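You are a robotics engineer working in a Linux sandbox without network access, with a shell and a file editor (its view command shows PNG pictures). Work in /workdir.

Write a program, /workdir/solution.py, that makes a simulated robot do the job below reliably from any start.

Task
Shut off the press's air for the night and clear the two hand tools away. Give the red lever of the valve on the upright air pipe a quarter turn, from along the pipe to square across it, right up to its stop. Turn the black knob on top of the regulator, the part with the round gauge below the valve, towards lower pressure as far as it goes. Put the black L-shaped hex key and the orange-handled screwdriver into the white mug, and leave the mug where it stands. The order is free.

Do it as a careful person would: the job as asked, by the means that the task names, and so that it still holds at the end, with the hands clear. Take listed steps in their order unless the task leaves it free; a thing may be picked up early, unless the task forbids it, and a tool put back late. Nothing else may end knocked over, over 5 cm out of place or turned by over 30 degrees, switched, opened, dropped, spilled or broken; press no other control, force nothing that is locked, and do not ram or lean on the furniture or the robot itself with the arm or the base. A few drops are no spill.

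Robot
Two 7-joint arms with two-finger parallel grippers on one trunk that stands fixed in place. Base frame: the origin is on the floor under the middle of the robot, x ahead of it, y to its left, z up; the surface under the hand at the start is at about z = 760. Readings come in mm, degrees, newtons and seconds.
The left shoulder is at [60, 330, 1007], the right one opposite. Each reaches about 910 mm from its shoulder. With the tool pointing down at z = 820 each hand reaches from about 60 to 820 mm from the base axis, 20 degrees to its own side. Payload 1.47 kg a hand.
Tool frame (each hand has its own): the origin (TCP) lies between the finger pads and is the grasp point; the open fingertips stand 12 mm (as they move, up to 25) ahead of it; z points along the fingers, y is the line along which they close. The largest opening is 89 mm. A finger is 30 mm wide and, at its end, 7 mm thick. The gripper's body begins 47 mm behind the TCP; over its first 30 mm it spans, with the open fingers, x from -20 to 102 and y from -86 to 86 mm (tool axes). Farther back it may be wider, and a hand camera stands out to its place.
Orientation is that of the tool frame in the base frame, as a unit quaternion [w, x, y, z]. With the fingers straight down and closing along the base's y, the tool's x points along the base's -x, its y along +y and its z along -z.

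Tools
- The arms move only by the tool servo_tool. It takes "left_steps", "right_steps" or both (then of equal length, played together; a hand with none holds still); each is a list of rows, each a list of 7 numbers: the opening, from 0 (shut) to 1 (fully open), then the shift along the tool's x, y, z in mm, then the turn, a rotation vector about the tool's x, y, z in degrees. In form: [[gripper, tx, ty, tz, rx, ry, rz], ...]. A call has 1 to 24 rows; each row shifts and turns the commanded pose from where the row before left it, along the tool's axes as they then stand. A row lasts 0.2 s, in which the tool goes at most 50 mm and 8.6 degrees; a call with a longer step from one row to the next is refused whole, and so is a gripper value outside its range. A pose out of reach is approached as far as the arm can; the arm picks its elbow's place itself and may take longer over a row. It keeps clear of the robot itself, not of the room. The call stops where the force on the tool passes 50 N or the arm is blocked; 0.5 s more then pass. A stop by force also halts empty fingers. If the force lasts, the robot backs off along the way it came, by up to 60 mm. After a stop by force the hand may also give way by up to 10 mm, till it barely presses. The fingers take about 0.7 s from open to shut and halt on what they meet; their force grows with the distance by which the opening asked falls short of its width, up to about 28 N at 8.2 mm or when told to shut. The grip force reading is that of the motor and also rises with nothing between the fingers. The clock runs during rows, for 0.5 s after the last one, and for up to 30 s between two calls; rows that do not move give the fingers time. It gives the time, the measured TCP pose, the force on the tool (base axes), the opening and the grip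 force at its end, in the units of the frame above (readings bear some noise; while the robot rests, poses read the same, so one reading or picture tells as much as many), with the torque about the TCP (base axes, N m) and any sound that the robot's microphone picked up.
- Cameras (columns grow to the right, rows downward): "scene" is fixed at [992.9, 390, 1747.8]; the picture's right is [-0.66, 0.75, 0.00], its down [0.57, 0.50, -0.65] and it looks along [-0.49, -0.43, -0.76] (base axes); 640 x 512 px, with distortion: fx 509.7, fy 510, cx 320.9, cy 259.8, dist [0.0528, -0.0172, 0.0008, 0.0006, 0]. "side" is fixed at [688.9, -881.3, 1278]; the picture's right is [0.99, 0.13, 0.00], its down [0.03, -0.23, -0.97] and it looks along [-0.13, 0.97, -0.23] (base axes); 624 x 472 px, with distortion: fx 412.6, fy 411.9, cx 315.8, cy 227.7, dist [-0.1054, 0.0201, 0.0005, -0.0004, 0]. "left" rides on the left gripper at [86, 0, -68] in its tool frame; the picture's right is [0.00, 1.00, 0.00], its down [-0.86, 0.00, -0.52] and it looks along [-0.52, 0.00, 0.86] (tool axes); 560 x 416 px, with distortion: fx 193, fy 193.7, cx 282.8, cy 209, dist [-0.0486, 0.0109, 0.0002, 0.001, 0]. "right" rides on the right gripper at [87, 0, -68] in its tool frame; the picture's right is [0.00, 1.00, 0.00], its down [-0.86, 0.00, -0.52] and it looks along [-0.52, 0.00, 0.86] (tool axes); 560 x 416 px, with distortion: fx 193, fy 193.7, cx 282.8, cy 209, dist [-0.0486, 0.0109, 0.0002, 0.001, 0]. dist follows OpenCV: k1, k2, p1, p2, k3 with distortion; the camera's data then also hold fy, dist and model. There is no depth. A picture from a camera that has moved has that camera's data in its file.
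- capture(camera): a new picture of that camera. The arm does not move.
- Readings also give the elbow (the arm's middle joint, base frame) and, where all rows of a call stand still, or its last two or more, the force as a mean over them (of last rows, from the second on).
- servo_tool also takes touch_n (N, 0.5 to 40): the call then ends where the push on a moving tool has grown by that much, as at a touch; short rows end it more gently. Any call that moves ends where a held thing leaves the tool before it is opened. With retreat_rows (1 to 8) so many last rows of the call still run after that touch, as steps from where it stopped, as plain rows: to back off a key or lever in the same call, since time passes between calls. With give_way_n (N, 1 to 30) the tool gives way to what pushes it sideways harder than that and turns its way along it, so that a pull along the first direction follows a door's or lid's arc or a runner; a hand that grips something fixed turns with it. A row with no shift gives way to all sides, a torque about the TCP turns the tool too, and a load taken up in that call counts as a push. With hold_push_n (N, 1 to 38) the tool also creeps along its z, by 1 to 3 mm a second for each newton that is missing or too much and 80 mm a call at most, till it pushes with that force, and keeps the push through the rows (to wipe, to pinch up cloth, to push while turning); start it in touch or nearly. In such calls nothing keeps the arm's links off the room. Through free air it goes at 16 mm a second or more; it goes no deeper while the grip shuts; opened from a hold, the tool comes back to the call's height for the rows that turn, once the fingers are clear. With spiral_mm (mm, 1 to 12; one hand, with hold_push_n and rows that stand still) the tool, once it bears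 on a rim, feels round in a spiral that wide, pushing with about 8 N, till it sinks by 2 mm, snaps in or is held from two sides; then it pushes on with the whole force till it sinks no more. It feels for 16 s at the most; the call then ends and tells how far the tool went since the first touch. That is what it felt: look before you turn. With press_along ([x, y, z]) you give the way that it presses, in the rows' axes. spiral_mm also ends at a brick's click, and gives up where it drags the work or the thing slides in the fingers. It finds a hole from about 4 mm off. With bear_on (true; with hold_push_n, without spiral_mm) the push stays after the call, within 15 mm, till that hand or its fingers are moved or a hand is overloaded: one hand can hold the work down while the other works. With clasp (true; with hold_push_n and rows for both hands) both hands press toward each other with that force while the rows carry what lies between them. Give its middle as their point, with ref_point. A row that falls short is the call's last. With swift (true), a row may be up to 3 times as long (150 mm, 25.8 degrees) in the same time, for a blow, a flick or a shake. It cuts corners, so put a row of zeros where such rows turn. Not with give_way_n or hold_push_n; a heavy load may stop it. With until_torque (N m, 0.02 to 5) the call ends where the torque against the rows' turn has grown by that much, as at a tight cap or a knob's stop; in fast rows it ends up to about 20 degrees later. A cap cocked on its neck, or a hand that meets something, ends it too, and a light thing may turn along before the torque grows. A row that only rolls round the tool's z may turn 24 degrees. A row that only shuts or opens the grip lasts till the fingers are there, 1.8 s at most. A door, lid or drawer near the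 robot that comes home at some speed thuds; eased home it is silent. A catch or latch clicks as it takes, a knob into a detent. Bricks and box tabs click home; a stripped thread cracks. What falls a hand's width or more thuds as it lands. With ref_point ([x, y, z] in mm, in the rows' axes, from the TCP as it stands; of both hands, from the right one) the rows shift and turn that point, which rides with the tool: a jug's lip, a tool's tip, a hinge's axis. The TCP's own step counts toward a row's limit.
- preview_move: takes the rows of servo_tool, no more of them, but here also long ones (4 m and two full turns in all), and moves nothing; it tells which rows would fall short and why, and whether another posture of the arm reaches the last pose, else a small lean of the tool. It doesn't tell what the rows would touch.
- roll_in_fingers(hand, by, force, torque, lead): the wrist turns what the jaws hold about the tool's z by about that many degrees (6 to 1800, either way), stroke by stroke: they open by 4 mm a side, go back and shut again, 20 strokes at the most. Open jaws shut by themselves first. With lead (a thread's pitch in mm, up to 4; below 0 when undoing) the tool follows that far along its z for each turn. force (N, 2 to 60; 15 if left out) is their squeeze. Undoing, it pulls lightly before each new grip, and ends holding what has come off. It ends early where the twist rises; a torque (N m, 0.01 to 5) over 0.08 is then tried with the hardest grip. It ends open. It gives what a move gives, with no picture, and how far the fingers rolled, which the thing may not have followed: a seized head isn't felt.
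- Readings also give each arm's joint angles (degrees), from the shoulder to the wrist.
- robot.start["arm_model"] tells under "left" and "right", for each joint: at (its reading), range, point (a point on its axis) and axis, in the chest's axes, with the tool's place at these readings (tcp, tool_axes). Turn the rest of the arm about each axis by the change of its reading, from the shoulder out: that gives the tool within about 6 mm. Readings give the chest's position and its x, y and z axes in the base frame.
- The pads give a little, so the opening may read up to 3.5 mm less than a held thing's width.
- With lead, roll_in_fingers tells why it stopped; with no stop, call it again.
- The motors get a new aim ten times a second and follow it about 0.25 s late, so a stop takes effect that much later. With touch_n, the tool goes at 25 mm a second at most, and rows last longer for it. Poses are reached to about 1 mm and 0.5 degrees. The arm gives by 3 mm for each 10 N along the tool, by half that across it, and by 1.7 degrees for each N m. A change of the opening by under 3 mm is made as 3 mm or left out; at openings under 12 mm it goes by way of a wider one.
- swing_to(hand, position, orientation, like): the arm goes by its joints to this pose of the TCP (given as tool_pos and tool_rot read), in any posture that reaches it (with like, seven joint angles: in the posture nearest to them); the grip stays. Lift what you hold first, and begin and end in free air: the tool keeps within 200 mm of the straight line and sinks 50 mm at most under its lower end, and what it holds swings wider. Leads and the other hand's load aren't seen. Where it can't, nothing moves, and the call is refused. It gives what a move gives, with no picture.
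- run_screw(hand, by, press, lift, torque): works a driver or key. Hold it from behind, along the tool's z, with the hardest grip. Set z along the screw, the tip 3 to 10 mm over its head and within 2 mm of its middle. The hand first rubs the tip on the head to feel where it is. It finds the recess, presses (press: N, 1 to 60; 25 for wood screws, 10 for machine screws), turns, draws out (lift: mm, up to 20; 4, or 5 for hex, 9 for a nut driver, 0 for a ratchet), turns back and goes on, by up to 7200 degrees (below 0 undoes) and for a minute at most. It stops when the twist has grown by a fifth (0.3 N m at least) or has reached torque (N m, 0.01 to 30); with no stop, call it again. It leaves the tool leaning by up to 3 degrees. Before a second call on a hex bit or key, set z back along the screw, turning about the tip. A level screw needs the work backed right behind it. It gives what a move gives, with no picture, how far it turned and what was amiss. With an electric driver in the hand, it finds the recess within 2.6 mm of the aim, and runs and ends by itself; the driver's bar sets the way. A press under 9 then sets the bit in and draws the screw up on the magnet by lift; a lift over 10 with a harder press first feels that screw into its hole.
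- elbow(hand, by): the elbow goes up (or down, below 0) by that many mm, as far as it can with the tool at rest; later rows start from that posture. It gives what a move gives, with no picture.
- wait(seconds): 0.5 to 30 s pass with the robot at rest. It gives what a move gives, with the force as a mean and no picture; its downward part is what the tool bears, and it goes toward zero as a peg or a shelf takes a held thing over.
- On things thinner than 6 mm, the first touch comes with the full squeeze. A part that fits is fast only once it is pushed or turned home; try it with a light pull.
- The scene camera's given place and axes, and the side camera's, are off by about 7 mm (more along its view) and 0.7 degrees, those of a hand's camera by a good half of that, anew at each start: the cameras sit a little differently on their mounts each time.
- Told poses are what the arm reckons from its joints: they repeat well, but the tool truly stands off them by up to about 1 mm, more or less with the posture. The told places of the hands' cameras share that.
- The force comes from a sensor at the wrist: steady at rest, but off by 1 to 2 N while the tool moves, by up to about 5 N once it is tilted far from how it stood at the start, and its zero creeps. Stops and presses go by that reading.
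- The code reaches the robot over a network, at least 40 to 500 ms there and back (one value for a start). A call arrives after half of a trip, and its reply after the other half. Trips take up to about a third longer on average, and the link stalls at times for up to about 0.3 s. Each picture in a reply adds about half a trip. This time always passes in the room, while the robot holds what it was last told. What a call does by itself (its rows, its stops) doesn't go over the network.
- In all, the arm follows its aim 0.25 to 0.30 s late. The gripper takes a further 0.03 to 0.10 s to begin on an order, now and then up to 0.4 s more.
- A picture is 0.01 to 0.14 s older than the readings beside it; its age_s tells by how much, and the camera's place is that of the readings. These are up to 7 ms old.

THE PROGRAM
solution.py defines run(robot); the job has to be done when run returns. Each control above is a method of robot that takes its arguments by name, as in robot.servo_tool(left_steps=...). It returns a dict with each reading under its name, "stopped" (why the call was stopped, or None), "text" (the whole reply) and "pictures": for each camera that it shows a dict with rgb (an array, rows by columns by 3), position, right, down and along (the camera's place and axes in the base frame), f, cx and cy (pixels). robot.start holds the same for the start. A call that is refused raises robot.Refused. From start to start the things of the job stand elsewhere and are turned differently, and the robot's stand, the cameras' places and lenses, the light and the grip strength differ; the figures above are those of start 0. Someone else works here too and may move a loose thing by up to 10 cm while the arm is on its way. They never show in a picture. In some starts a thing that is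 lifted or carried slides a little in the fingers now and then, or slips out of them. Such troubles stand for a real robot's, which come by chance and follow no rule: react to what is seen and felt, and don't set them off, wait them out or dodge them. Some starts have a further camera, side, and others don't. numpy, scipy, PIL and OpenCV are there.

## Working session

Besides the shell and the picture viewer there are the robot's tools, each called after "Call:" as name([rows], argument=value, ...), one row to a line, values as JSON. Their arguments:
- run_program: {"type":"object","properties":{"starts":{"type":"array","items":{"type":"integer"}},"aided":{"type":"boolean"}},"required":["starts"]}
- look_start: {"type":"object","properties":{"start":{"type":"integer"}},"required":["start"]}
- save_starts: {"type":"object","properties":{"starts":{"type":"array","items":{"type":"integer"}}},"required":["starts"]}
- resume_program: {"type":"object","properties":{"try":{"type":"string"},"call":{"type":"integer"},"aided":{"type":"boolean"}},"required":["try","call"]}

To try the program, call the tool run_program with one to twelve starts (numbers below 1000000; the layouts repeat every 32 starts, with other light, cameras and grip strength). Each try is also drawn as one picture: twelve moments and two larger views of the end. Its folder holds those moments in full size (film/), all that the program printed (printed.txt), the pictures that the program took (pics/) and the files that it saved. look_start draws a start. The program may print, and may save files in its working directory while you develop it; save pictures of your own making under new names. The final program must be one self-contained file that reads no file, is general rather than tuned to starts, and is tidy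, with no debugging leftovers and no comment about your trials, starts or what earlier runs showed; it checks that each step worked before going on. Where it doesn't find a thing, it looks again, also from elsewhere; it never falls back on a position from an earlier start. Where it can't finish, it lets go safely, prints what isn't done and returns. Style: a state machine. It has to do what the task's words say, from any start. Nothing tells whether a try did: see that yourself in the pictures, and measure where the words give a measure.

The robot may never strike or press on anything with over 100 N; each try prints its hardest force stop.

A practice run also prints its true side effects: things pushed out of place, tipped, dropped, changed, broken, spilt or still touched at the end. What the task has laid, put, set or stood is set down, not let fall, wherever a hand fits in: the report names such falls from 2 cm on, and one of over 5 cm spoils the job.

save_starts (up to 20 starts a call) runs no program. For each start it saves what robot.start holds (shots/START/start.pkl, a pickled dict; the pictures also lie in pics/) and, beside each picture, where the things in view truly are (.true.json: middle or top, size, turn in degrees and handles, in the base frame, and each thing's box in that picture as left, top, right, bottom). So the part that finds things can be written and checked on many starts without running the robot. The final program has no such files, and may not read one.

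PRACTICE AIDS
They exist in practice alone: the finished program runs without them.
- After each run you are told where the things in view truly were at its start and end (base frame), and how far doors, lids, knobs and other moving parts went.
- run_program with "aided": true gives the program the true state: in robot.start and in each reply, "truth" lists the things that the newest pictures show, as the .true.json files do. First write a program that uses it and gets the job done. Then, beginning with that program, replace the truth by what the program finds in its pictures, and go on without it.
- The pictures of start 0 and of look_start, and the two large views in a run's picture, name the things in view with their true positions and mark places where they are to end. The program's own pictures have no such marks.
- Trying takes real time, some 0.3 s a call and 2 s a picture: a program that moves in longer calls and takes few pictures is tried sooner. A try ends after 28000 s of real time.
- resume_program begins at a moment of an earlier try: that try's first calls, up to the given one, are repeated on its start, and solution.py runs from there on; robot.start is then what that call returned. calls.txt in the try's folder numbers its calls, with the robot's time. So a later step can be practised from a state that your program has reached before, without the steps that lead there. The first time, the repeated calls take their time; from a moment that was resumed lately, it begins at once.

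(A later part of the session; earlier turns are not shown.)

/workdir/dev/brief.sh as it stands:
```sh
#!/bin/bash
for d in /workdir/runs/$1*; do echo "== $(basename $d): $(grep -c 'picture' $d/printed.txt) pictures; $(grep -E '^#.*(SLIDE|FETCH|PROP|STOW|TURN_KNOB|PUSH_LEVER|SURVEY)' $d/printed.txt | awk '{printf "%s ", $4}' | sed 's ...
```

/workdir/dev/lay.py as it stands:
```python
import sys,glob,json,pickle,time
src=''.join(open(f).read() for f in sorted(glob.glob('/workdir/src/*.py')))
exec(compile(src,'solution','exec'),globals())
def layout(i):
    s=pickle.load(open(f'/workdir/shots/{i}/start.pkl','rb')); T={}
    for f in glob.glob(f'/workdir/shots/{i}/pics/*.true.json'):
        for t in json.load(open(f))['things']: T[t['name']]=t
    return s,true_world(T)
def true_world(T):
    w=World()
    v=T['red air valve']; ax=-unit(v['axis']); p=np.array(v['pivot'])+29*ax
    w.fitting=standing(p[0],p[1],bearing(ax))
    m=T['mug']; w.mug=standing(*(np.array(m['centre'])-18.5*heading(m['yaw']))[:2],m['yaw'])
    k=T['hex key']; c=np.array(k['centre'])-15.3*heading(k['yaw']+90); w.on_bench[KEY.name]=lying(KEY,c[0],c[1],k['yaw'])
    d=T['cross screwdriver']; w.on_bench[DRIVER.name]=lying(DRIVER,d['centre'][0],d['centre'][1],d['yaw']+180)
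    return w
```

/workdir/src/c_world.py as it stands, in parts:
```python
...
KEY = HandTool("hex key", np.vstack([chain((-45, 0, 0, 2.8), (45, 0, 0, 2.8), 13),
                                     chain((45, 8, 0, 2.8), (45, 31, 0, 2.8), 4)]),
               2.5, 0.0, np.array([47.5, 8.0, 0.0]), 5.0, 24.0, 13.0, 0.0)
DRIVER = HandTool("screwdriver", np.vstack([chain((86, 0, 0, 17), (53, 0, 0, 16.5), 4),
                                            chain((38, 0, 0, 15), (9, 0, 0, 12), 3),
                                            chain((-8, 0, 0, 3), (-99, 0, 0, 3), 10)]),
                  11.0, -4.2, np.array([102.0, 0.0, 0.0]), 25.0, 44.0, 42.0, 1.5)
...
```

Call:
run_program(starts=[112,107,110,113,114,115,116,117,118,119], aided=true)

```text
start 112: the program ran to its end; ended at 425 s after 242 calls; force stops 1, the hardest at 50 N; side effects: none; picture: runs/023_start112/film.png
truly, at the start (base frame, mm): red air valve middle [821.0, 250.0, 1179.0], turned to 0.0 degrees (shut 90.0, open 0.0); pressure knob middle [850.0, 155.0, 971.0], turned to 200.0 degrees (shut 0.0, open 320.0); hex key middle [681.0, -51.0, 762.0], turned 22.0 degrees; mug middle [335.0, 306.0, 807.0], turned 39.0 degrees; cross screwdriver middle [496.0, 209.0, 775.0], turned 115.0 degrees
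truly, at the end (base frame, mm): red air valve middle [821.0, 304.0, 1125.0], turned to 90.0 degrees (shut 90.0, open 0.0); pressure knob middle [850.0, 155.0, 971.0], turned to -0.0 degrees (shut 0.0, open 320.0); hex key middle [307.0, 304.0, 815.0], turned -58.0 degrees; mug middle [335.0, 306.0, 807.0], turned 39.0 degrees; cross screwdriver middle [320.0, 319.0, 862.0], turned 104.0 degrees
truly, parts that move: red air valve turns from 90 (shut) to 0 (open) degrees: 0 at the start, 0 to 90 on the way, 90 at the end; pressure knob turns from 0 (shut) to 320 (open) degrees: 200 at the start, -0 to 200.3 on the way, -0 at the end; gauge needle turns from 0 (shut) to 270 (open) degrees: 135 at the start, 1.1 to 135 on the way, 1.1 at the end

start 107: the program ran to its end; ended at 390 s after 177 calls; force stops 0; side effects: none; picture: runs/023_start107/film.png
truly, at the start (base frame, mm): red air valve middle [821.0, 250.0, 1179.0], turned to 0.0 degrees (shut 90.0, open 0.0); pressure knob middle [850.0, 155.0, 971.0], turned to 200.0 degrees (shut 0.0, open 320.0); hex key middle [689.0, -53.0, 762.0], turned -167.0 degrees; mug middle [271.0, 169.0, 807.0], turned -135.0 degrees; cross screwdriver middle [806.0, 12.0, 775.0], turned 105.0 degrees
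truly, at the end (base frame, mm): red air valve middle [821.0, 304.0, 1125.0], turned to 90.0 degrees (shut 90.0, open 0.0); pressure knob middle [850.0, 155.0, 971.0], turned to -0.0 degrees (shut 0.0, open 320.0); hex key middle [284.0, 166.0, 813.0], turned 97.0 degrees; mug middle [271.0, 169.0, 807.0], turned -135.0 degrees; cross screwdriver middle [261.0, 176.0, 862.0], turned -156.0 degrees
truly, parts that move: red air valve turns from 90 (shut) to 0 (open) degrees: 0 at the start, 0 to 90 on the way, 90 at the end; pressure knob turns from 0 (shut) to 320 (open) degrees: 200 at the start, -0 to 200 on the way, -0 at the end; gauge needle turns from 0 (shut) to 270 (open) degrees: 135 at the start, 1.1 to 135 on the way, 1.1 at the end

start 110: the program ran to its end; ended at 328 s after 183 calls; force stops 0; side effects: none; picture: runs/023_start110/film.png
truly, at the start (base frame, mm): red air valve middle [821.0, 50.0, 1179.0], turned to 0.0 degrees (shut 90.0, open 0.0); pressure knob middle [850.0, -45.0, 971.0], turned to 200.0 degrees (shut 0.0, open 320.0); hex key middle [614.0, -150.0, 762.0], turned 155.0 degrees; mug middle [441.0, 80.0, 807.0], turned -172.0 degrees; cross screwdriver middle [275.0, -130.0, 775.0], turned -57.0 degrees
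truly, at the end (base frame, mm): red air valve middle [821.0, 104.0, 1125.0], turned to 90.0 degrees (shut 90.0, open 0.0); pressure knob middle [850.0, -45.0, 971.0], turned to 1.0 degrees (shut 0.0, open 320.0); hex key middle [438.0, 73.0, 813.0], turned 50.0 degrees; mug middle [441.0, 80.0, 807.0], turned -172.0 degrees; cross screwdriver middle [457.0, 59.0, 864.0], turned -106.0 degrees
truly, parts that move: red air valve turns from 90 (shut) to 0 (open) degrees: 0 at the start, 0 to 90 on the way, 90 at the end; pressure knob turns from 0 (shut) to 320 (open) degrees: 200 at the start, -0 to 200 on the way, 1 at the end; gauge needle turns from 0 (shut) to 270 (open) degrees: 135 at the start, 1.1 to 135 on the way, 1.1 at the end

start 113: the program ran to its end; ended at 396 s after 202 calls; force stops 0; side effects: none; picture: runs/023_start113/film.png
truly, at the start (base frame, mm): red air valve middle [871.0, 300.0, 1179.0], turned to 0.0 degrees (shut 90.0, open 0.0); pressure knob middle [900.0, 205.0, 971.0], turned to 200.0 degrees (shut 0.0, open 320.0); hex key middle [901.0, 136.0, 762.0], turned -141.0 degrees; mug middle [467.0, 247.0, 807.0], turned 17.0 degrees; cross screwdriver middle [629.0, 216.0, 775.0], turned -53.0 degrees
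truly, at the end (base frame, mm): red air valve middle [871.0, 354.0, 1125.0], turned to 90.0 degrees (shut 90.0, open 0.0); pressure knob middle [900.0, 205.0, 971.0], turned to 0.0 degrees (shut 0.0, open 320.0); hex key middle [450.0, 264.0, 814.0], turned -75.0 degrees; mug middle [467.0, 247.0, 807.0], turned 17.0 degrees; cross screwdriver middle [466.0, 241.0, 868.0], turned 57.0 degrees
truly, parts that move: red air valve turns from 90 (shut) to 0 (open) degrees: 0 at the start, 0 to 90 on the way, 90 at the end; pressure knob turns from 0 (shut) to 320 (open) degrees: 200 at the start, -0 to 200.1 on the way, 0 at the end; gauge needle turns from 0 (shut) to 270 (open) degrees: 135 at the start, 1.1 to 135 on the way, 1.1 at the end

start 114: the program ran to its end; ended at 307 s after 169 calls; force stops 0; side effects: none; picture: runs/023_start114/film.png
truly, at the start (base frame, mm): red air valve middle [871.0, 100.0, 1179.0], turned to 0.0 degrees (shut 90.0, open 0.0); pressure knob middle [900.0, 5.0, 971.0], turned to 200.0 degrees (shut 0.0, open 320.0); hex key middle [768.0, -167.0, 762.0], turned 30.0 degrees; mug middle [323.0, 70.0, 807.0], turned 37.0 degrees; cross screwdriver middle [421.0, -137.0, 775.0], turned 29.0 degrees
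truly, at the end (base frame, mm): red air valve middle [871.0, 154.0, 1125.0], turned to 90.0 degrees (shut 90.0, open 0.0); pressure knob middle [900.0, 5.0, 971.0], turned to -0.0 degrees (shut 0.0, open 320.0); hex key middle [293.0, 68.0, 814.0], turned -20.0 degrees; mug middle [323.0, 70.0, 807.0], turned 37.0 degrees; cross screwdriver middle [298.0, 79.0, 862.0], turned 123.0 degrees
truly, parts that move: red air valve turns from 90 (shut) to 0 (open) degrees: 0 at the start, 0 to 90 on the way, 90 at the end; pressure knob turns from 0 (shut) to 320 (open) degrees: 200 at the start, -0 to 200 on the way, -0 at the end; gauge needle turns from 0 (shut) to 270 (open) degrees: 1.1 at the start, 1.1 to 1.1 on the way, 1.1 at the end

start 115: the program ran to its end; ended at 380 s after 194 calls; force stops 0; side effects: none; picture: runs/023_start115/film.png
truly, at the start (base frame, mm): red air valve middle [821.0, 50.0, 1179.0], turned to 0.0 degrees (shut 90.0, open 0.0); pressure knob middle [850.0, -45.0, 971.0], turned to 200.0 degrees (shut 0.0, open 320.0); hex key middle [520.0, 87.0, 762.0], turned 126.0 degrees; mug middle [337.0, -12.0, 807.0], turned 92.0 degrees; cross screwdriver middle [348.0, -307.0, 775.0], turned 96.0 degrees
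truly, at the end (base frame, mm): red air valve middle [821.0, 104.0, 1125.0], turned to 90.0 degrees (shut 90.0, open 0.0); pressure knob middle [850.0, -45.0, 971.0], turned to 0.0 degrees (shut 0.0, open 320.0); hex key middle [326.0, -20.0, 815.0], turned 1.0 degrees; mug middle [337.0, -12.0, 807.0], turned 92.0 degrees; cross screwdriver middle [324.0, -8.0, 864.0], turned 141.0 degrees
truly, parts that move: red air valve turns from 90 (shut) to 0 (open) degrees: 0 at the start, 0 to 90 on the way, 90 at the end; pressure knob turns from 0 (shut) to 320 (open) degrees: 200 at the start, -0 to 200 on the way, 0 at the end; gauge needle turns from 0 (shut) to 270 (open) degrees: 135 at the start, 1.1 to 135 on the way, 1.1 at the end

start 116: the program ran to its end; ended at 361 s after 179 calls; force stops 0; side effects: none; picture: runs/023_start116/film.png
truly, at the start (base frame, mm): red air valve middle [821.0, 250.0, 1179.0], turned to 0.0 degrees (shut 90.0, open 0.0); pressure knob middle [850.0, 155.0, 971.0], turned to 200.0 degrees (shut 0.0, open 320.0); hex key middle [370.0, 230.0, 762.0], turned -86.0 degrees; mug middle [405.0, 91.0, 807.0], turned 116.0 degrees; cross screwdriver middle [471.0, -99.0, 775.0], turned 35.0 degrees
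truly, at the end (base frame, mm): red air valve middle [821.0, 304.0, 1125.0], turned to 90.0 degrees (shut 90.0, open 0.0); pressure knob middle [850.0, 155.0, 971.0], turned to -0.0 degrees (shut 0.0, open 320.0); hex key middle [411.0, 75.0, 806.0], turned -119.0 degrees; mug middle [402.0, 89.0, 807.0], turned 120.0 degrees; cross screwdriver middle [414.0, 96.0, 863.0], turned 66.0 degrees
truly, parts that move: red air valve turns from 90 (shut) to 0 (open) degrees: 0 at the start, 0 to 90 on the way, 90 at the end; pressure knob turns from 0 (shut) to 320 (open) degrees: 200 at the start, -0 to 200.1 on the way, -0 at the end; gauge needle turns from 0 (shut) to 270 (open) degrees: 135 at the start, 1.1 to 135 on the way, 1.1 at the end

start 117: the program ran to its end; ended at 421 s after 229 calls; force stops 0; side effects: none; picture: runs/023_start117/film.png
truly, at the start (base frame, mm): red air valve middle [821.0, 50.0, 1179.0], turned to 0.0 degrees (shut 90.0, open 0.0); pressure knob middle [850.0, -45.0, 971.0], turned to 200.0 degrees (shut 0.0, open 320.0); hex key middle [767.0, 31.0, 762.0], turned 48.0 degrees; mug middle [373.0, -91.0, 807.0], turned 40.0 degrees; cross screwdriver middle [531.0, -249.0, 775.0], turned -126.0 degrees
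truly, at the end (base frame, mm): red air valve middle [821.0, 104.0, 1125.0], turned to 90.0 degrees (shut 90.0, open 0.0); pressure knob middle [850.0, -45.0, 971.0], turned to 0.0 degrees (shut 0.0, open 320.0); hex key middle [352.0, -82.0, 813.0], turned -96.0 degrees; mug middle [373.0, -91.0, 807.0], turned 40.0 degrees; cross screwdriver middle [351.0, -77.0, 860.0], turned 110.0 degrees
truly, parts that move: red air valve turns from 90 (shut) to 0 (open) degrees: 0 at the start, 0 to 90 on the way, 90 at the end; pressure knob turns from 0 (shut) to 320 (open) degrees: 200 at the start, -0 to 200 on the way, 0 at the end; gauge needle turns from 0 (shut) to 270 (open) degrees: 1.1 at the start, 1.1 to 1.1 on the way, 1.1 at the end

start 118: the program ran to its end; ended at 427 s after 206 calls; force stops 0; side effects: none; picture: runs/023_start118/film.png
truly, at the start (base frame, mm): red air valve middle [821.0, 50.0, 1179.0], turned to 0.0 degrees (shut 90.0, open 0.0); pressure knob middle [850.0, -45.0, 971.0], turned to 200.0 degrees (shut 0.0, open 320.0); hex key middle [503.0, 62.0, 762.0], turned -77.0 degrees; mug middle [444.0, -156.0, 807.0], turned -10.0 degrees; cross screwdriver middle [721.0, -166.0, 775.0], turned 51.0 degrees
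truly, at the end (base frame, mm): red air valve middle [821.0, 104.0, 1125.0], turned to 90.0 degrees (shut 90.0, open 0.0); pressure knob middle [850.0, -45.0, 971.0], turned to -0.0 degrees (shut 0.0, open 320.0); hex key middle [419.0, -170.0, 814.0], turned 91.0 degrees; mug middle [444.0, -156.0, 807.0], turned -10.0 degrees; cross screwdriver middle [414.0, -134.0, 867.0], turned 152.0 degrees
truly, parts that move: red air valve turns from 90 (shut) to 0 (open) degrees: 0 at the start, 0 to 90 on the way, 90 at the end; pressure knob turns from 0 (shut) to 320 (open) degrees: 200 at the start, -0 to 200 on the way, -0 at the end; gauge needle turns from 0 (shut) to 270 (open) degrees: 135 at the start, 1.1 to 135 on the way, 1.1 at the end

start 119: the program ran to its end; ended at 532 s after 267 calls; force stops 0; side effects: none; picture: runs/023_start119/film.png
truly, at the start (base frame, mm): red air valve middle [821.0, 50.0, 1179.0], turned to 0.0 degrees (shut 90.0, open 0.0); pressure knob middle [850.0, -45.0, 971.0], turned to 200.0 degrees (shut 0.0, open 320.0); hex key middle [661.0, 161.0, 762.0], turned -117.0 degrees; mug middle [381.0, 12.0, 807.0], turned -153.0 degrees; cross screwdriver middle [748.0, -88.0, 775.0], turned -151.0 degrees
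truly, at the end (base frame, mm): red air valve middle [821.0, 104.0, 1125.0], turned to 90.0 degrees (shut 90.0, open 0.0); pressure knob middle [850.0, -45.0, 971.0], turned to -0.0 degrees (shut 0.0, open 320.0); hex key middle [384.0, 39.0, 813.0], turned -24.0 degrees; mug middle [381.0, 12.0, 807.0], turned -153.0 degrees; cross screwdriver middle [381.0, 37.0, 862.0], turned 137.0 degrees
truly, parts that move: red air valve turns from 90 (shut) to 0 (open) degrees: 0 at the start, 0 to 90 on the way, 90 at the end; pressure knob turns from 0 (shut) to 320 (open) degrees: 200 at the start, -0 to 200 on the way, -0 at the end; gauge needle turns from 0 (shut) to 270 (open) degrees: 135 at the start, 1.1 to 135 on the way, 1.1 at the end
```

```bash
cd /workdir && dev/brief.sh 023; grep -n -B14 -A12 -E "passed|50 N|force on the tool pass|blocked" runs/023_start112/printed.txt | cut -c1-190 | head -90
```

```text
== 023_start107: 20 pictures; ? K V f p ? ST ST 
     REFUSED swing_to it found no way there; nothing moved
Setback in 'prop': the hex key slipped out of the fingers.
== 023_start110: 19 pictures; ? K K V p ST ST ? ST 
     REFUSED swing_to it found no way there; nothing moved
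Setback in 'turn_knob': the gauge still shows pressure.
Setback in 'stow': the screwdriver slipped out of the fingers.
== 023_start112: 26 pictures; ? K V f f f p ? p ST ? ST ST ? ST 
Setback in 'prop': the hex key slipped out of the fingers.
Setback in 'stow': the hex key slipped out of the fingers.
Setback in 'stow': the screwdriver slipped out of the fingers.
== 023_start113: 32 pictures; ? K V f ? p ST ST 
     REFUSED swing_to it found no way there; nothing moved
Setback in 'fetch': the hex key slipped out of the fingers.
== 023_start114: 19 pictures; ? K V f p ST ST 
     REFUSED swing_to it found no way there; nothing moved
== 023_start115: 18 pictures; ? K V p ? p ST ST ? ST 
     REFUSED swing_to it found no way there; nothing moved
Setback in 'prop': the hex key slipped out of the fingers.
Setback in 'stow': the screwdriver slipped out of the fingers.
== 023_start116: 16 pictures; ? K V f p ST ST 
     REFUSED swing_to it found no way there; nothing moved
== 023_start117: 25 pictures; ? K V f p ST ? f p ST ST ? ST 
     REFUSED swing_to it found no way there; nothing moved
Setback in 'stow': the hex key slipped out of the fingers.
Setback in 'stow': the screwdriver slipped out of the fingers.
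== 023_start118: 20 pictures; ? K V f p f p ST ST 
     REFUSED swing_to it found no way there; nothing moved
== 023_start119: 30 pictures; ? K V p ? p ST ? f p ? p ST f ST 
     REFUSED swing_to it found no way there; nothing moved
Setback in 'prop': the fingers did not close on the hex key.
Setback in 'stow': the hex key slipped out of the fingers.
Setback in 'prop': the hex key slipped out of the fingers.
67-   picture 08 left
68-   find_pointer [89.61, 1.0]
69-#91 t=138 cpu=8 CHOOSE 
70-#91 t=138 cpu=11 APPROACH hex key fetch screwdriver left n7 cost 1.9
71-   picture 09 left
72-   find screwdriver 0.92 [497. 209. 294.]
73-   noted screwdriver [496.8 208.6 -65.7  -4.2] err [ 0.8 -0.4 -0.7  0. ]
74-   find hex key 0.15 [687. -68.  24.]
75-#96 t=146 cpu=11 FETCH hex key fetch screwdriver left n7 cost 1.3
76-     #97 t=148 l n1 [486.9, 235.3, 854.5] F [0.3, 0.0, -0.3] w 24.5  
77-     #98 t=149 l n2 [484.5, 235.8, 821.4] F [0.3, -0.1, -0.2] w 24.5  
78-     #99 t=151 l n1 [484.5, 236.1, 788.9] F [-0.1, -0.2, -0.1] w 24.5  
79-     #100 t=152 l n3 [484.0, 235.6, 785.2] F [0.1, 0.1, -0.3] w 24.5 stopped in row 3 (left hand): the force on the tool changed by as much as w 
80-     #101 t=154 l n2 [487.0, 236.6, 784.8] F [-1.9, 1.7, 10.7] w 24.5  
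81:     #102 t=155 l n1 [485.2, 235.6, 784.7] F [-0.8, 0.2, 1.0] w 6.0 stopped in row 1 (left hand): the force on the tool passed its limit at 50  
82-     #103 t=158 l n11 [518.9, 130.9, 784.7] F [0.2, 0.4, 0.0] w 6.0  
83-        true cross screwdriver [531.0, 105.0, 776.0] 114.0 6
84-     #104 t=159 l n1 [518.9, 130.9, 785.0] F [0.4, 0.2, 0.6] w 24.0  
85-     #105 t=160 l n3 [518.6, 130.4, 875.3] F [0.2, -0.4, -0.3] w 24.0  
86-     #106 t=162 l n1 [518.9, 131.5, 875.3] F [0.2, 0.0, -0.2] w 88.7  
87-   picture 10 left
88-   find screwdriver 0.93 [530. 104. 293.]
89-   noted screwdriver [530.1 103.9 -66.6  -4.2] err [ 1.1 -0.1 -0.6  0. ]
90-   find hex key 0.94 [686. -66.  21.]
91-   noted hex key [686.1 -66.   20.9  -0. ] err [-0.6 -0.8 -1.1  0. ]
92-#107 t=162 cpu=12 CHOOSE 
93-#107 t=162 cpu=18 APPROACH hex key fetch hex key right n7 cost 6.3
```

```bash
cd /workdir && awk '/STOW hex key/{p=1} p{print}' runs/023_start116/printed.txt | cut -c1-170 | head -70
```

```text
#135 t=262 cpu=27 STOW hex key stow hex key left n6 cost 3.5
     #136 t=266 l n1 [608.8, 100.8, 869.2] F [0.0, 0.0, 0.3] w 19.4  
     #137 t=267 l n3 [601.3, 93.5, 825.9] F [0.1, 0.0, 0.1] w 19.4  
     #138 t=270 l n1 [596.3, 87.6, 790.7] F [0.3, 0.4, -0.1] w 19.4  
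     #139 t=271 l n1 [596.3, 87.6, 791.0] F [0.0, 0.0, 0.4] w 5.8  
     #140 t=273 l n6 [596.4, 87.6, 911.2] F [0.6, 0.2, -0.5] w 5.8  
        true hex key [558.0, 96.0, 891.0] 141.0 11
     #141 t=278 l n22 [410.2, 61.5, 968.7] F [0.8, -0.5, 0.2] w 5.0  
        true hex key [393.0, 67.0, 927.0] 48.0 77
     #142 t=283 l n3 [410.3, 60.8, 870.8] F [0.4, -0.5, 0.3] w 5.0  
        true hex key [393.0, 66.0, 829.0] 48.0 77
     #143 t=284 l n1 [410.4, 61.5, 871.1] F [0.4, 0.5, 0.4] w 13.0  
        true hex key [398.0, 66.0, 815.0] -159.0 92
     #144 t=286 l n5 [446.7, 91.1, 942.6] F [0.1, -0.4, 0.5] w 13.0  
        true hex key [415.0, 79.0, 808.0] -147.0 121
   picture 14 right
   find mug 0.94 [411.  72.   0.]
   noted mug [410.6  72.  120.   -0. ] err [-0.7 -1.   0.   0. ]
   orange_in_mug [0.0]
   streak_in_mug [10, 1.309999942779541]
#151 t=298 cpu=27 CHOOSE 
#151 t=298 cpu=33 APPROACH screwdriver stow screwdriver left n6 cost 6.6
   picture 15 left
   find screwdriver 0.89 [525.  71. 214.]
   noted screwdriver [ 524.8   70.8 -145.7   -4.2] err [-1.2 -1.2 -0.7  0. ]
#159 t=320 cpu=34 STOW screwdriver stow screwdriver left n6 cost 6.0
     #160 t=323 l n1 [520.5, 69.3, 866.3] F [0.3, 0.0, -0.5] w 43.9  
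     #161 t=324 l n3 [521.8, 69.3, 822.1] F [0.2, 0.1, -0.3] w 43.9  
     #162 t=327 l n1 [522.4, 69.9, 785.8] F [0.3, -0.1, -0.2] w 43.9  
     #163 t=328 l n1 [522.4, 69.6, 785.9] F [0.1, 0.1, -0.2] w 27.4  
     #164 t=330 l n6 [522.5, 69.2, 906.6] F [0.2, 0.2, -1.2] w 27.4  
        true cross screwdriver [526.0, 72.0, 896.0] 35.0 1
     #165 t=335 l n18 [402.6, 97.2, 974.4] F [-1.9, 0.4, -3.5] w 27.4  
        true cross screwdriver [404.0, 109.0, 976.0] 83.0 78
     #166 t=340 l n3 [398.6, 72.0, 878.6] F [-1.9, 0.0, -3.3] w 27.4  
        true cross screwdriver [400.0, 84.0, 881.0] 83.0 78
     #167 t=341 l n1 [398.7, 72.1, 878.9] F [-1.3, 0.0, -2.2] w 42.5  
        true hex key [411.0, 75.0, 806.0] -119.0 126
        true cross screwdriver [414.0, 96.0, 863.0] 66.0 65
     #168 t=343 l n5 [384.4, -10.3, 894.4] F [-1.6, 0.5, -2.6] w 42.1  
   picture 16 right
   find mug 0.90 [411.  73.   0.]
   noted mug [410.5  72.6 120.   -0. ] err [-0.7 -0.4  0.   0. ]
   orange_in_mug [0.18]
#176 t=357 cpu=35 CHOOSE 
#176 t=357 cpu=35 FINISH 
Done.
                                                                                                                                                                          
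```

```bash
cd /workdir && for s in 107 110 112 113 115 117 119; do echo "== $s"; grep -B9 -A1 -E "Setback.*(slipped|close)" runs/023_start$s/printed.txt | grep -vE "^#.*RECOVER|picture|find |noted" | cut -c1-135; done
```

```text
== 107
     #118 t=245 l n3 [665.8, -44.1, 784.3] F [0.0, 0.6, 0.7] w 23.7 stopped in row 3 (left hand): the force on the tool changed by as m
     #119 t=246 l n2 [666.0, -44.4, 784.3] F [-2.0, 1.6, 5.2] w 23.9  
     #120 t=248 l n1 [667.0, -43.6, 784.5] F [0.4, 1.7, 5.0] w 6.5  
     #121 t=254 l n24 [664.4, 55.5, 784.8] F [0.2, 0.2, -0.1] w 6.5  
        true hex key [685.0, 70.0, 763.0] -106.0 0
     #122 t=260 l n24 [664.7, 164.6, 785.4] F [0.2, 0.3, 0.1] w 6.5  
        true hex key [659.0, 188.0, 764.0] -38.0 0
     #123 t=266 l n24 [613.2, 224.2, 796.7] F [-0.1, 0.2, 0.2] w 0.0 stopped in row 24 (left hand): the held thing left the tool; the c
        true hex key [588.0, 211.0, 770.0] 0.0 170
Setback in 'prop': the hex key slipped out of the fingers.
== 110
#146 t=264 cpu=23 STOW screwdriver stow screwdriver left n6 cost 5.6
     #147 t=266 l n1 [274.5, -129.9, 866.7] F [0.2, -0.1, 0.5] w 44.4  
     #148 t=268 l n3 [273.8, -127.9, 822.9] F [-0.1, 0.2, 0.4] w 44.4  
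     #149 t=270 l n1 [273.7, -128.0, 786.1] F [-0.1, 0.2, 0.5] w 44.4  
     #150 t=271 l n1 [273.6, -128.2, 786.2] F [-0.4, 0.0, 0.4] w 27.2  
     #151 t=273 l n6 [273.7, -127.4, 887.0] F [-0.1, 0.0, 0.3] w 0.0 stopped in row 6 (left hand): the held thing left the tool; the co
        true cross screwdriver [281.0, -133.0, 775.0] -59.0 0
Setback in 'stow': the screwdriver slipped out of the fingers.
== 112
#146 t=239 cpu=32 PROP hex key prop hex key right n9 cost 2.1
     #147 t=242 r n1 [617.2, 5.4, 854.6] F [0.3, 0.0, -0.1] w 23.6  
     #148 t=244 r n2 [617.1, 7.2, 821.1] F [0.3, -0.2, 0.0] w 23.6  
     #149 t=246 r n1 [617.3, 7.3, 789.4] F [0.3, -0.2, 0.5] w 23.6  
     #150 t=247 r n3 [616.8, 7.3, 785.6] F [-0.1, -0.4, 0.6] w 23.6 stopped in row 3 (right hand): the force on the tool changed by as 
     #151 t=248 r n2 [617.3, 7.7, 785.6] F [-2.6, -2.2, 6.5] w 23.6  
     #152 t=249 r n1 [618.3, 8.1, 786.1] F [0.0, -0.2, 7.9] w 6.0  
     #153 t=251 r n24 [561.6, 49.1, 790.0] F [0.6, 0.4, 1.4] w 0.0 stopped in row 8 (right hand): the held thing left the tool; the com
        true hex key [540.0, 56.0, 762.0] 16.0 0
Setback in 'prop': the hex key slipped out of the fingers.
--
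#178 t=298 cpu=44 STOW hex key stow hex key left n6 cost 3.6
     #179 t=302 l n1 [367.6, 28.5, 866.2] F [-0.1, 0.2, -0.8] w 20.4  
     #180 t=303 l n3 [380.9, 43.5, 827.2] F [-0.5, -0.1, -0.6] w 20.4  
     #181 t=305 l n2 [390.8, 56.8, 795.0] F [-0.2, 0.2, -0.8] w 20.4  
     #182 t=306 l n1 [390.7, 56.8, 794.9] F [-0.3, 0.1, -0.7] w 5.6  
     #183 t=308 l n6 [390.1, 56.8, 914.7] F [-0.3, 0.1, -1.3] w 5.6  
        true hex key [417.0, 92.0, 893.0] 29.0 13
     #184 t=309 l n16 [373.7, 114.2, 930.1] F [-0.3, 0.1, -0.3] w 0.0 stopped in row 5 (left hand): the held thing left the tool; the c
        true hex key [431.0, 74.0, 769.0] -15.0 172
Setback in 'stow': the hex key slipped out of the fingers.
--
#209 t=358 cpu=57 STOW screwdriver stow screwdriver right n6 cost 5.0
     #210 t=361 r n1 [441.8, 35.8, 866.5] F [0.2, 0.1, 0.3] w 43.5  
     #211 t=362 r n3 [441.0, 36.2, 822.6] F [0.5, -0.5, 0.8] w 43.5  
     #212 t=364 r n1 [440.2, 35.8, 785.8] F [0.3, -0.3, 0.4] w 43.5  
     #213 t=365 r n1 [440.6, 36.1, 786.9] F [1.0, -0.1, 2.2] w 27.2  
     #214 t=367 r n6 [440.7, 36.1, 906.0] F [0.6, -0.2, -0.3] w 27.2  
        true cross screwdriver [439.0, 39.0, 891.0] 115.0 4
     #215 t=367 r n16 [436.5, 46.2, 909.5] F [-0.3, 0.0, 0.3] w 0.0 stopped in row 1 (right hand): the held thing left the tool; the co
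        true cross screwdriver [405.0, 38.0, 773.0] 112.0 76
Setback in 'stow': the screwdriver slipped out of the fingers.
== 113
#98 t=173 cpu=10 FETCH hex key fetch hex key left n7 cost 9.7
     #99 t=175 l n1 [806.6, 110.6, 823.9] F [-1.8, -1.2, 0.7] w 24.1  
     #100 t=176 l n2 [835.7, 121.8, 807.3] F [-1.1, -0.7, 0.0] w 24.1  
     #101 t=178 l n1 [861.9, 130.5, 789.4] F [-1.8, -1.0, 0.9] w 24.1  
     #102 t=179 l n3 [862.0, 130.3, 786.7] F [-1.6, -1.3, 1.1] w 24.1 stopped in row 3 (left hand): the force on the tool changed by as
     #103 t=180 l n2 [862.2, 130.1, 786.6] F [-4.3, -0.7, 5.2] w 24.1  
     #104 t=182 l n1 [863.6, 130.0, 787.8] F [-2.0, -1.0, 6.5] w 6.4  
     #105 t=187 l n22 [608.4, 77.4, 791.0] F [-0.5, -0.5, 4.7] w 0.0  
        true hex key [647.0, 80.0, 763.0] -149.0 0
Setback in 'fetch': the hex key slipped out of the fingers.
== 115
#97 t=179 cpu=13 PROP hex key prop hex key left n9 cost 2.3
     #98 t=181 l n1 [523.0, 112.5, 854.8] F [-0.4, 0.7, 0.2] w 23.7  
     #99 t=183 l n2 [519.2, 113.6, 820.9] F [-0.3, 0.7, 0.1] w 23.7  
     #100 t=185 l n1 [518.9, 112.8, 788.9] F [-0.7, 0.3, 0.0] w 23.7  
     #101 t=186 l n3 [519.6, 113.2, 785.0] F [-0.4, 0.5, 0.3] w 23.7 stopped in row 3 (left hand): the force on the tool changed by as 
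     #102 t=187 l n2 [519.7, 113.3, 785.0] F [-4.1, 2.5, 8.3] w 24.1  
     #103 t=189 l n1 [520.7, 112.0, 784.8] F [-0.7, -0.1, 7.9] w 6.3  
     #104 t=194 l n24 [480.7, -21.2, 788.9] F [-0.2, 1.1, 1.1] w 0.0 stopped in row 18 (left hand): the held thing left the tool; the c
        true hex key [468.0, -35.0, 762.0] 84.0 0
Setback in 'prop': the hex key slipped out of the fingers.
--
#155 t=301 cpu=29 STOW screwdriver stow screwdriver left n6 cost 6.3
     #156 t=304 l n1 [347.7, -289.8, 867.4] F [-0.1, 0.3, -0.4] w 44.0  
     #157 t=306 l n3 [347.2, -299.3, 824.5] F [-0.4, 0.9, -0.4] w 44.0  
     #158 t=308 l n1 [348.0, -307.5, 788.5] F [0.0, 0.5, -0.3] w 44.0  
     #159 t=310 l n1 [348.1, -307.4, 788.6] F [0.5, 0.7, -0.2] w 27.4  
     #160 t=312 l n6 [348.4, -306.7, 909.1] F [-0.1, 0.5, -0.4] w 0.0 stopped in row 6 (left hand): the held thing left the tool; the c
        true cross screwdriver [370.0, -277.0, 772.0] 101.0 103
Setback in 'stow': the screwdriver slipped out of the fingers.
== 117
#129 t=228 cpu=21 STOW hex key stow hex key right n6 cost 3.7
     #130 t=231 r n1 [539.6, -327.0, 869.8] F [-0.4, -0.3, 0.4] w 20.4  
     #131 t=232 r n3 [527.4, -323.7, 827.7] F [-0.3, -0.3, 0.4] w 20.4  
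     #132 t=235 r n1 [517.2, -322.4, 793.3] F [-0.3, -0.2, 0.2] w 20.4  
     #133 t=236 r n1 [517.5, -323.2, 793.2] F [-0.4, -0.4, 0.3] w 5.5  
     #134 t=237 r n6 [516.6, -323.3, 914.2] F [-0.2, -0.1, 0.3] w 0.0 stopped in row 6 (right hand): the held thing left the tool; the 
        true hex key [482.0, -307.0, 766.0] 75.0 172
Setback in 'stow': the hex key slipped out of the fingers.
--
#193 t=353 cpu=45 STOW screwdriver stow screwdriver right n6 cost 5.6
     #194 t=356 r n1 [605.9, -164.1, 866.4] F [-0.3, 0.0, 0.3] w 43.7  
     #195 t=358 r n3 [606.5, -167.3, 823.0] F [0.0, -0.2, 0.7] w 43.7  
     #196 t=360 r n1 [606.9, -167.0, 786.7] F [-0.2, 0.1, 0.6] w 43.7  
     #197 t=361 r n1 [606.7, -166.8, 786.6] F [-0.5, 0.3, 0.5] w 27.4  
     #198 t=362 r n6 [606.2, -167.0, 866.7] F [-0.4, -0.1, -0.1] w 0.0 stopped in row 5 (right hand): the held thing left the tool; the
Setback in 'stow': the screwdriver slipped out of the fingers.
== 119
#101 t=185 cpu=14 PROP hex key prop hex key left n9 cost 2.9
     #102 t=187 l n1 [638.3, 155.1, 855.2] F [-0.2, -0.2, 0.1] w 23.6  
     #103 t=188 l n2 [637.5, 148.8, 820.8] F [-0.4, 0.2, -0.3] w 23.6  
     #104 t=190 l n1 [637.5, 148.8, 788.9] F [-0.3, -0.1, 0.4] w 23.6  
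     #105 t=192 l n3 [637.2, 148.9, 785.3] F [-0.2, 0.0, 0.7] w 23.6 stopped in row 3 (left hand): the force on the tool changed by as 
     #106 t=193 l n2 [637.5, 148.7, 785.3] F [-2.7, 1.1, 7.0] w 23.9  
     #107 t=194 l n1 [640.1, 147.9, 789.4] F [-2.3, 1.1, 12.6] w 0.0  
Setback in 'prop': the fingers did not close on the hex key.
--
#137 t=258 cpu=25 STOW hex key stow hex key right n6 cost 5.2
     #138 t=262 r n1 [728.4, -179.9, 866.6] F [0.2, -0.4, 0.1] w 20.1  
     #139 t=263 r n3 [722.6, -163.6, 827.3] F [0.3, -0.3, -0.2] w 20.1  
     #140 t=266 r n2 [716.9, -148.3, 794.9] F [0.1, -0.1, -0.5] w 20.1  
     #141 t=267 r n1 [717.0, -148.4, 794.8] F [0.1, 0.0, -0.2] w 5.7  
     #142 t=268 r n6 [717.4, -147.6, 876.2] F [0.2, -0.1, -0.2] w 0.0 stopped in row 5 (right hand): the held thing left the tool; the 
        true hex key [685.0, -127.0, 771.0] 128.0 11
Setback in 'stow': the hex key slipped out of the fingers.
--
     #180 t=349 r n2 [539.2, -211.0, 821.4] F [0.0, 0.1, -0.2] w 23.6  
     #181 t=351 r n1 [539.0, -210.8, 788.5] F [0.4, 0.0, -0.1] w 23.6  
     #182 t=353 r n3 [539.1, -210.5, 784.4] F [0.2, 0.0, -0.1] w 23.6 stopped in row 3 (right hand): the force on the tool changed by a
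     #183 t=354 r n2 [539.4, -210.3, 784.3] F [-2.9, -0.6, 7.8] w 24.3  
     #184 t=355 r n1 [539.5, -210.5, 784.2] F [-1.6, -0.6, 8.4] w 6.5  
     #185 t=361 r n24 [615.8, -203.3, 788.5] F [-1.6, 0.5, 5.0] w 0.0  
        true hex key [636.0, -216.0, 762.0] -174.0 0
     #186 t=363 r n24 [638.6, -201.8, 788.4] F [0.0, 0.0, 1.0] w 0.0 stopped in row 7 (right hand): the held thing left the tool; the c
        true hex key [661.0, -209.0, 762.0] -159.0 0
Setback in 'prop': the hex key slipped out of the fingers.
```

```bash
cd /workdir && awk '/TURN_KNOB/{p=1} /PUSH_LEVER/{exit} p{print}' runs/023_start110/printed.txt | cut -c1-170; grep -B3 -A3 REFUSED runs/023_start114/printed.txt | cut -c1-150; head -14 runs/023_start114/calls.txt | cut -c1-260
```

```text
#27 t=42 cpu=5 TURN_KNOB knob turn_knob None right n4 cost 4.0
     #32 t=54 r n18 [840.0, -50.1, 981.4] F [-0.9, 0.3, -0.4] w 32.4 stopped in row 15 (right hand): the torque grew by the amount asked; the co 
     #37 t=66 r n18 [840.9, -51.4, 980.6] F [-0.5, 1.4, -0.4] w 33.2 stopped in row 18 (right hand): the torque grew by the amount asked; the co 
   picture 06 right
   camera_offset [[3.5, 0.67, -0.02]]
   fitting [851.3  48.9  -0.8  -0. ] err [ 1.3 -1.1 -0.8  0. ]
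   find_pointer [66.13, 0.9300000071525574]
Setback in 'turn_knob': the gauge still shows pressure.
#43 t=74 cpu=6 RECOVER 
#43 t=74 cpu=6 CHOOSE 
#43 t=74 cpu=7 APPROACH knob turn_knob None right n4 cost 4.5
   picture 07 right
   fitting [851.3  48.9  -0.8  -0. ] err [ 1.3 -1.1 -0.8  0. ]
   find_pointer [None, 0.0]
#45 t=77 cpu=7 TURN_KNOB knob turn_knob None right n4 cost 4.1
     #54 t=99 r n18 [842.5, -50.6, 982.0] F [-1.5, 2.3, -0.1] w 32.4 stopped in row 18 (right hand): the torque grew by the amount asked; the co 
     #59 t=110 r n18 [838.8, -46.5, 980.8] F [-0.2, 2.7, -0.7] w 32.8 stopped in row 10 (right hand): the torque grew by the amount asked; the co 
   picture 08 right
   fitting [851.4  48.9  -0.8  -0. ] err [ 1.4 -1.1 -0.8  0. ]
   find_pointer [131.43, 0.9200000166893005]
#66 t=119 cpu=7 CHOOSE 
#66 t=119 cpu=8 APPROACH valve push_lever None left n10 cost 2.9
   picture 09 left
   camera_offset [[-4.78, 5.69, 0.17]]
   fitting [851.4  48.9  -0.8  -0. ] err [ 1.4 -1.1 -0.8  0. ]
   find_pointer [-0.58, 0.9900000095367432]
        true mug [323.0, 70.0, 807.0] 37.0 0
        true cross screwdriver [421.0, -137.0, 775.0] 29.0 0
#0 t=0 cpu=0 LOCATE 
     REFUSED swing_to it found no way there; nothing moved
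   picture 01 right
   camera_offset [[1.88, 0.27, -9.16]]
   find_fitting [[899.82, 97.68, 0.0, 1.26, 0.0, 0.0], 0.7400000095367432]
1 1.6 s swing_to
2 3.1 s swing_to
3 4.7 s swing_to
4 6.2 s swing_to
5 8.1 s swing_to
6 9.9 s swing_to
7 11.8 s swing_to
8 14.9 s servo_tool
9 15.1 s capture
10 17.5 s swing_to
11 17.6 s capture
12 20.1 s swing_to
13 22.6 s swing_to
14 24.3 s swing_to
```

```bash
cd /workdir && for d in runs/02[123]*; do echo -n "$(basename $d): "; awk '/TURN_KNOB/{p=1; printf "| "} /PUSH_LEVER/{exit} p&&/torque grew/{match($0,/ n[0-9]+ /); n=substr($0,RSTART+1,RLENGTH-2); match($0,/in row [0-9]+/); printf "%s %s@%s  ", $1, n, substr($0,RSTART+7,RLENGTH-7)} p&&/find_pointer \[[0-9]/{printf "needle %s ", $2}' $d/printed.txt; echo; done; ls exp old 2>/dev/null | head -30
```

```text
021_start100: | #71 n13@7  #77 n13@2  needle [129.22, 
021_start101: | #65 n13@7  #70 n13@3  needle [131.56, needle [0.28, 
021_start106: | #64 n13@7  #69 n13@2  needle [130.53, 
022_start102: | #53 n18@16  #59 n18@4  needle [130.59, 
022_start103: | #57 n13@8  #62 n13@6  needle [131.94, needle [0.45, 
022_start104: | #72 n13@8  #77 n13@2  needle [128.65, 
022_start105: | #56 n13@6  #61 n13@2  needle [131.29, 
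022_start107: | #72 n18@15  #77 n18@2  needle [136.08, 
022_start108: | #74 n13@8  #80 n13@2  needle [132.96, needle [0.11, 
022_start109: | #58 n18@16  #63 n18@4  needle [132.12, 
022_start110: | #63 n18@13  #72 n18@18  #77 n18@9  needle [131.14, needle [0.17, 
022_start111: | #61 n13@7  #66 n13@2  needle [132.13, 
022_start112: | #60 n18@17  #65 n18@2  needle [128.84, 
023_start107: | #62 n18@16  #67 n18@2  needle [133.45, 
023_start110: | #32 n18@15  #37 n18@18  needle [66.13, | #54 n18@18  #59 n18@10  needle [131.43, 
023_start112: | #56 n13@7  #61 n13@2  needle [130.33, 
023_start113: | #62 n18@18  #67 n18@10  needle [131.77, 
023_start114: | #59 n13@8  #64 n13@2  needle [128.78, 
023_start115: | #54 n13@5  #59 n13@2  needle [132.29, needle [0.03, 
023_start116: | #62 n13@7  #67 n13@2  needle [131.46, 
023_start117: | #47 n18@16  #52 n18@2  needle [130.35, 
023_start118: | #54 n13@6  #59 n13@2  needle [132.26, needle [0.69, 
023_start119: | #59 n13@8  #64 n13@2  needle [132.23, 
exp:
x1.py
x2.py
x3.py

old:
aided_tipfirst
src_before_job
src_tipfirst
```

```bash
cd /workdir && for d in runs/02[123]*; do echo -n "$(basename $d): "; awk '/^#.*(SLIDE|FETCH|PROP|STOW)/{exit} /true (hex|cross|mug)/{c[$2]++; l[$2]=l[$2] $0} END{for(k in c) if(c[k]>1) print l[k]; print ""}' $d/printed.txt | tr -s ' ' | tr '\n' ' '; echo; done; cd dev; python - <<'EOF'
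from lay import *
for i,j in ((113,17),(114,18),(115,19),(116,20),(117,21),(118,22),(119,23)):
    s,w=layout(j); print(i,j,w.mug[0][:2].round(),w.on_bench[KEY.name][0][:2].round(),w.on_bench[DRIVER.name][0][:2].round())
EOF
```

```text
021_start100:  
021_start101:  
021_start106:  
022_start102:  
022_start103:  
022_start104:  
022_start105:  
022_start107:  
022_start108:  
022_start109:  
022_start110:  
022_start111:  
022_start112:  
023_start107:  
023_start110:  
023_start112:  
023_start113:  
023_start114:  
023_start115:  
023_start116:  
023_start117:  
023_start118:  
023_start119:  
113 17 [449. 242.] [891. 148.] [629. 216.]
114 18 [308.  59.] [ 776. -180.] [ 421. -137.]
115 19 [338. -30.] [532.  96.] [ 348. -307.]
116 20 [413.  74.] [355. 229.] [471. -99.]
117 21 [ 359. -103.] [778.  21.] [ 531. -249.]
118 22 [ 426. -153.] [488.  59.] [ 721. -166.]
119 23 [397.  20.] [647. 168.] [748. -88.]
```

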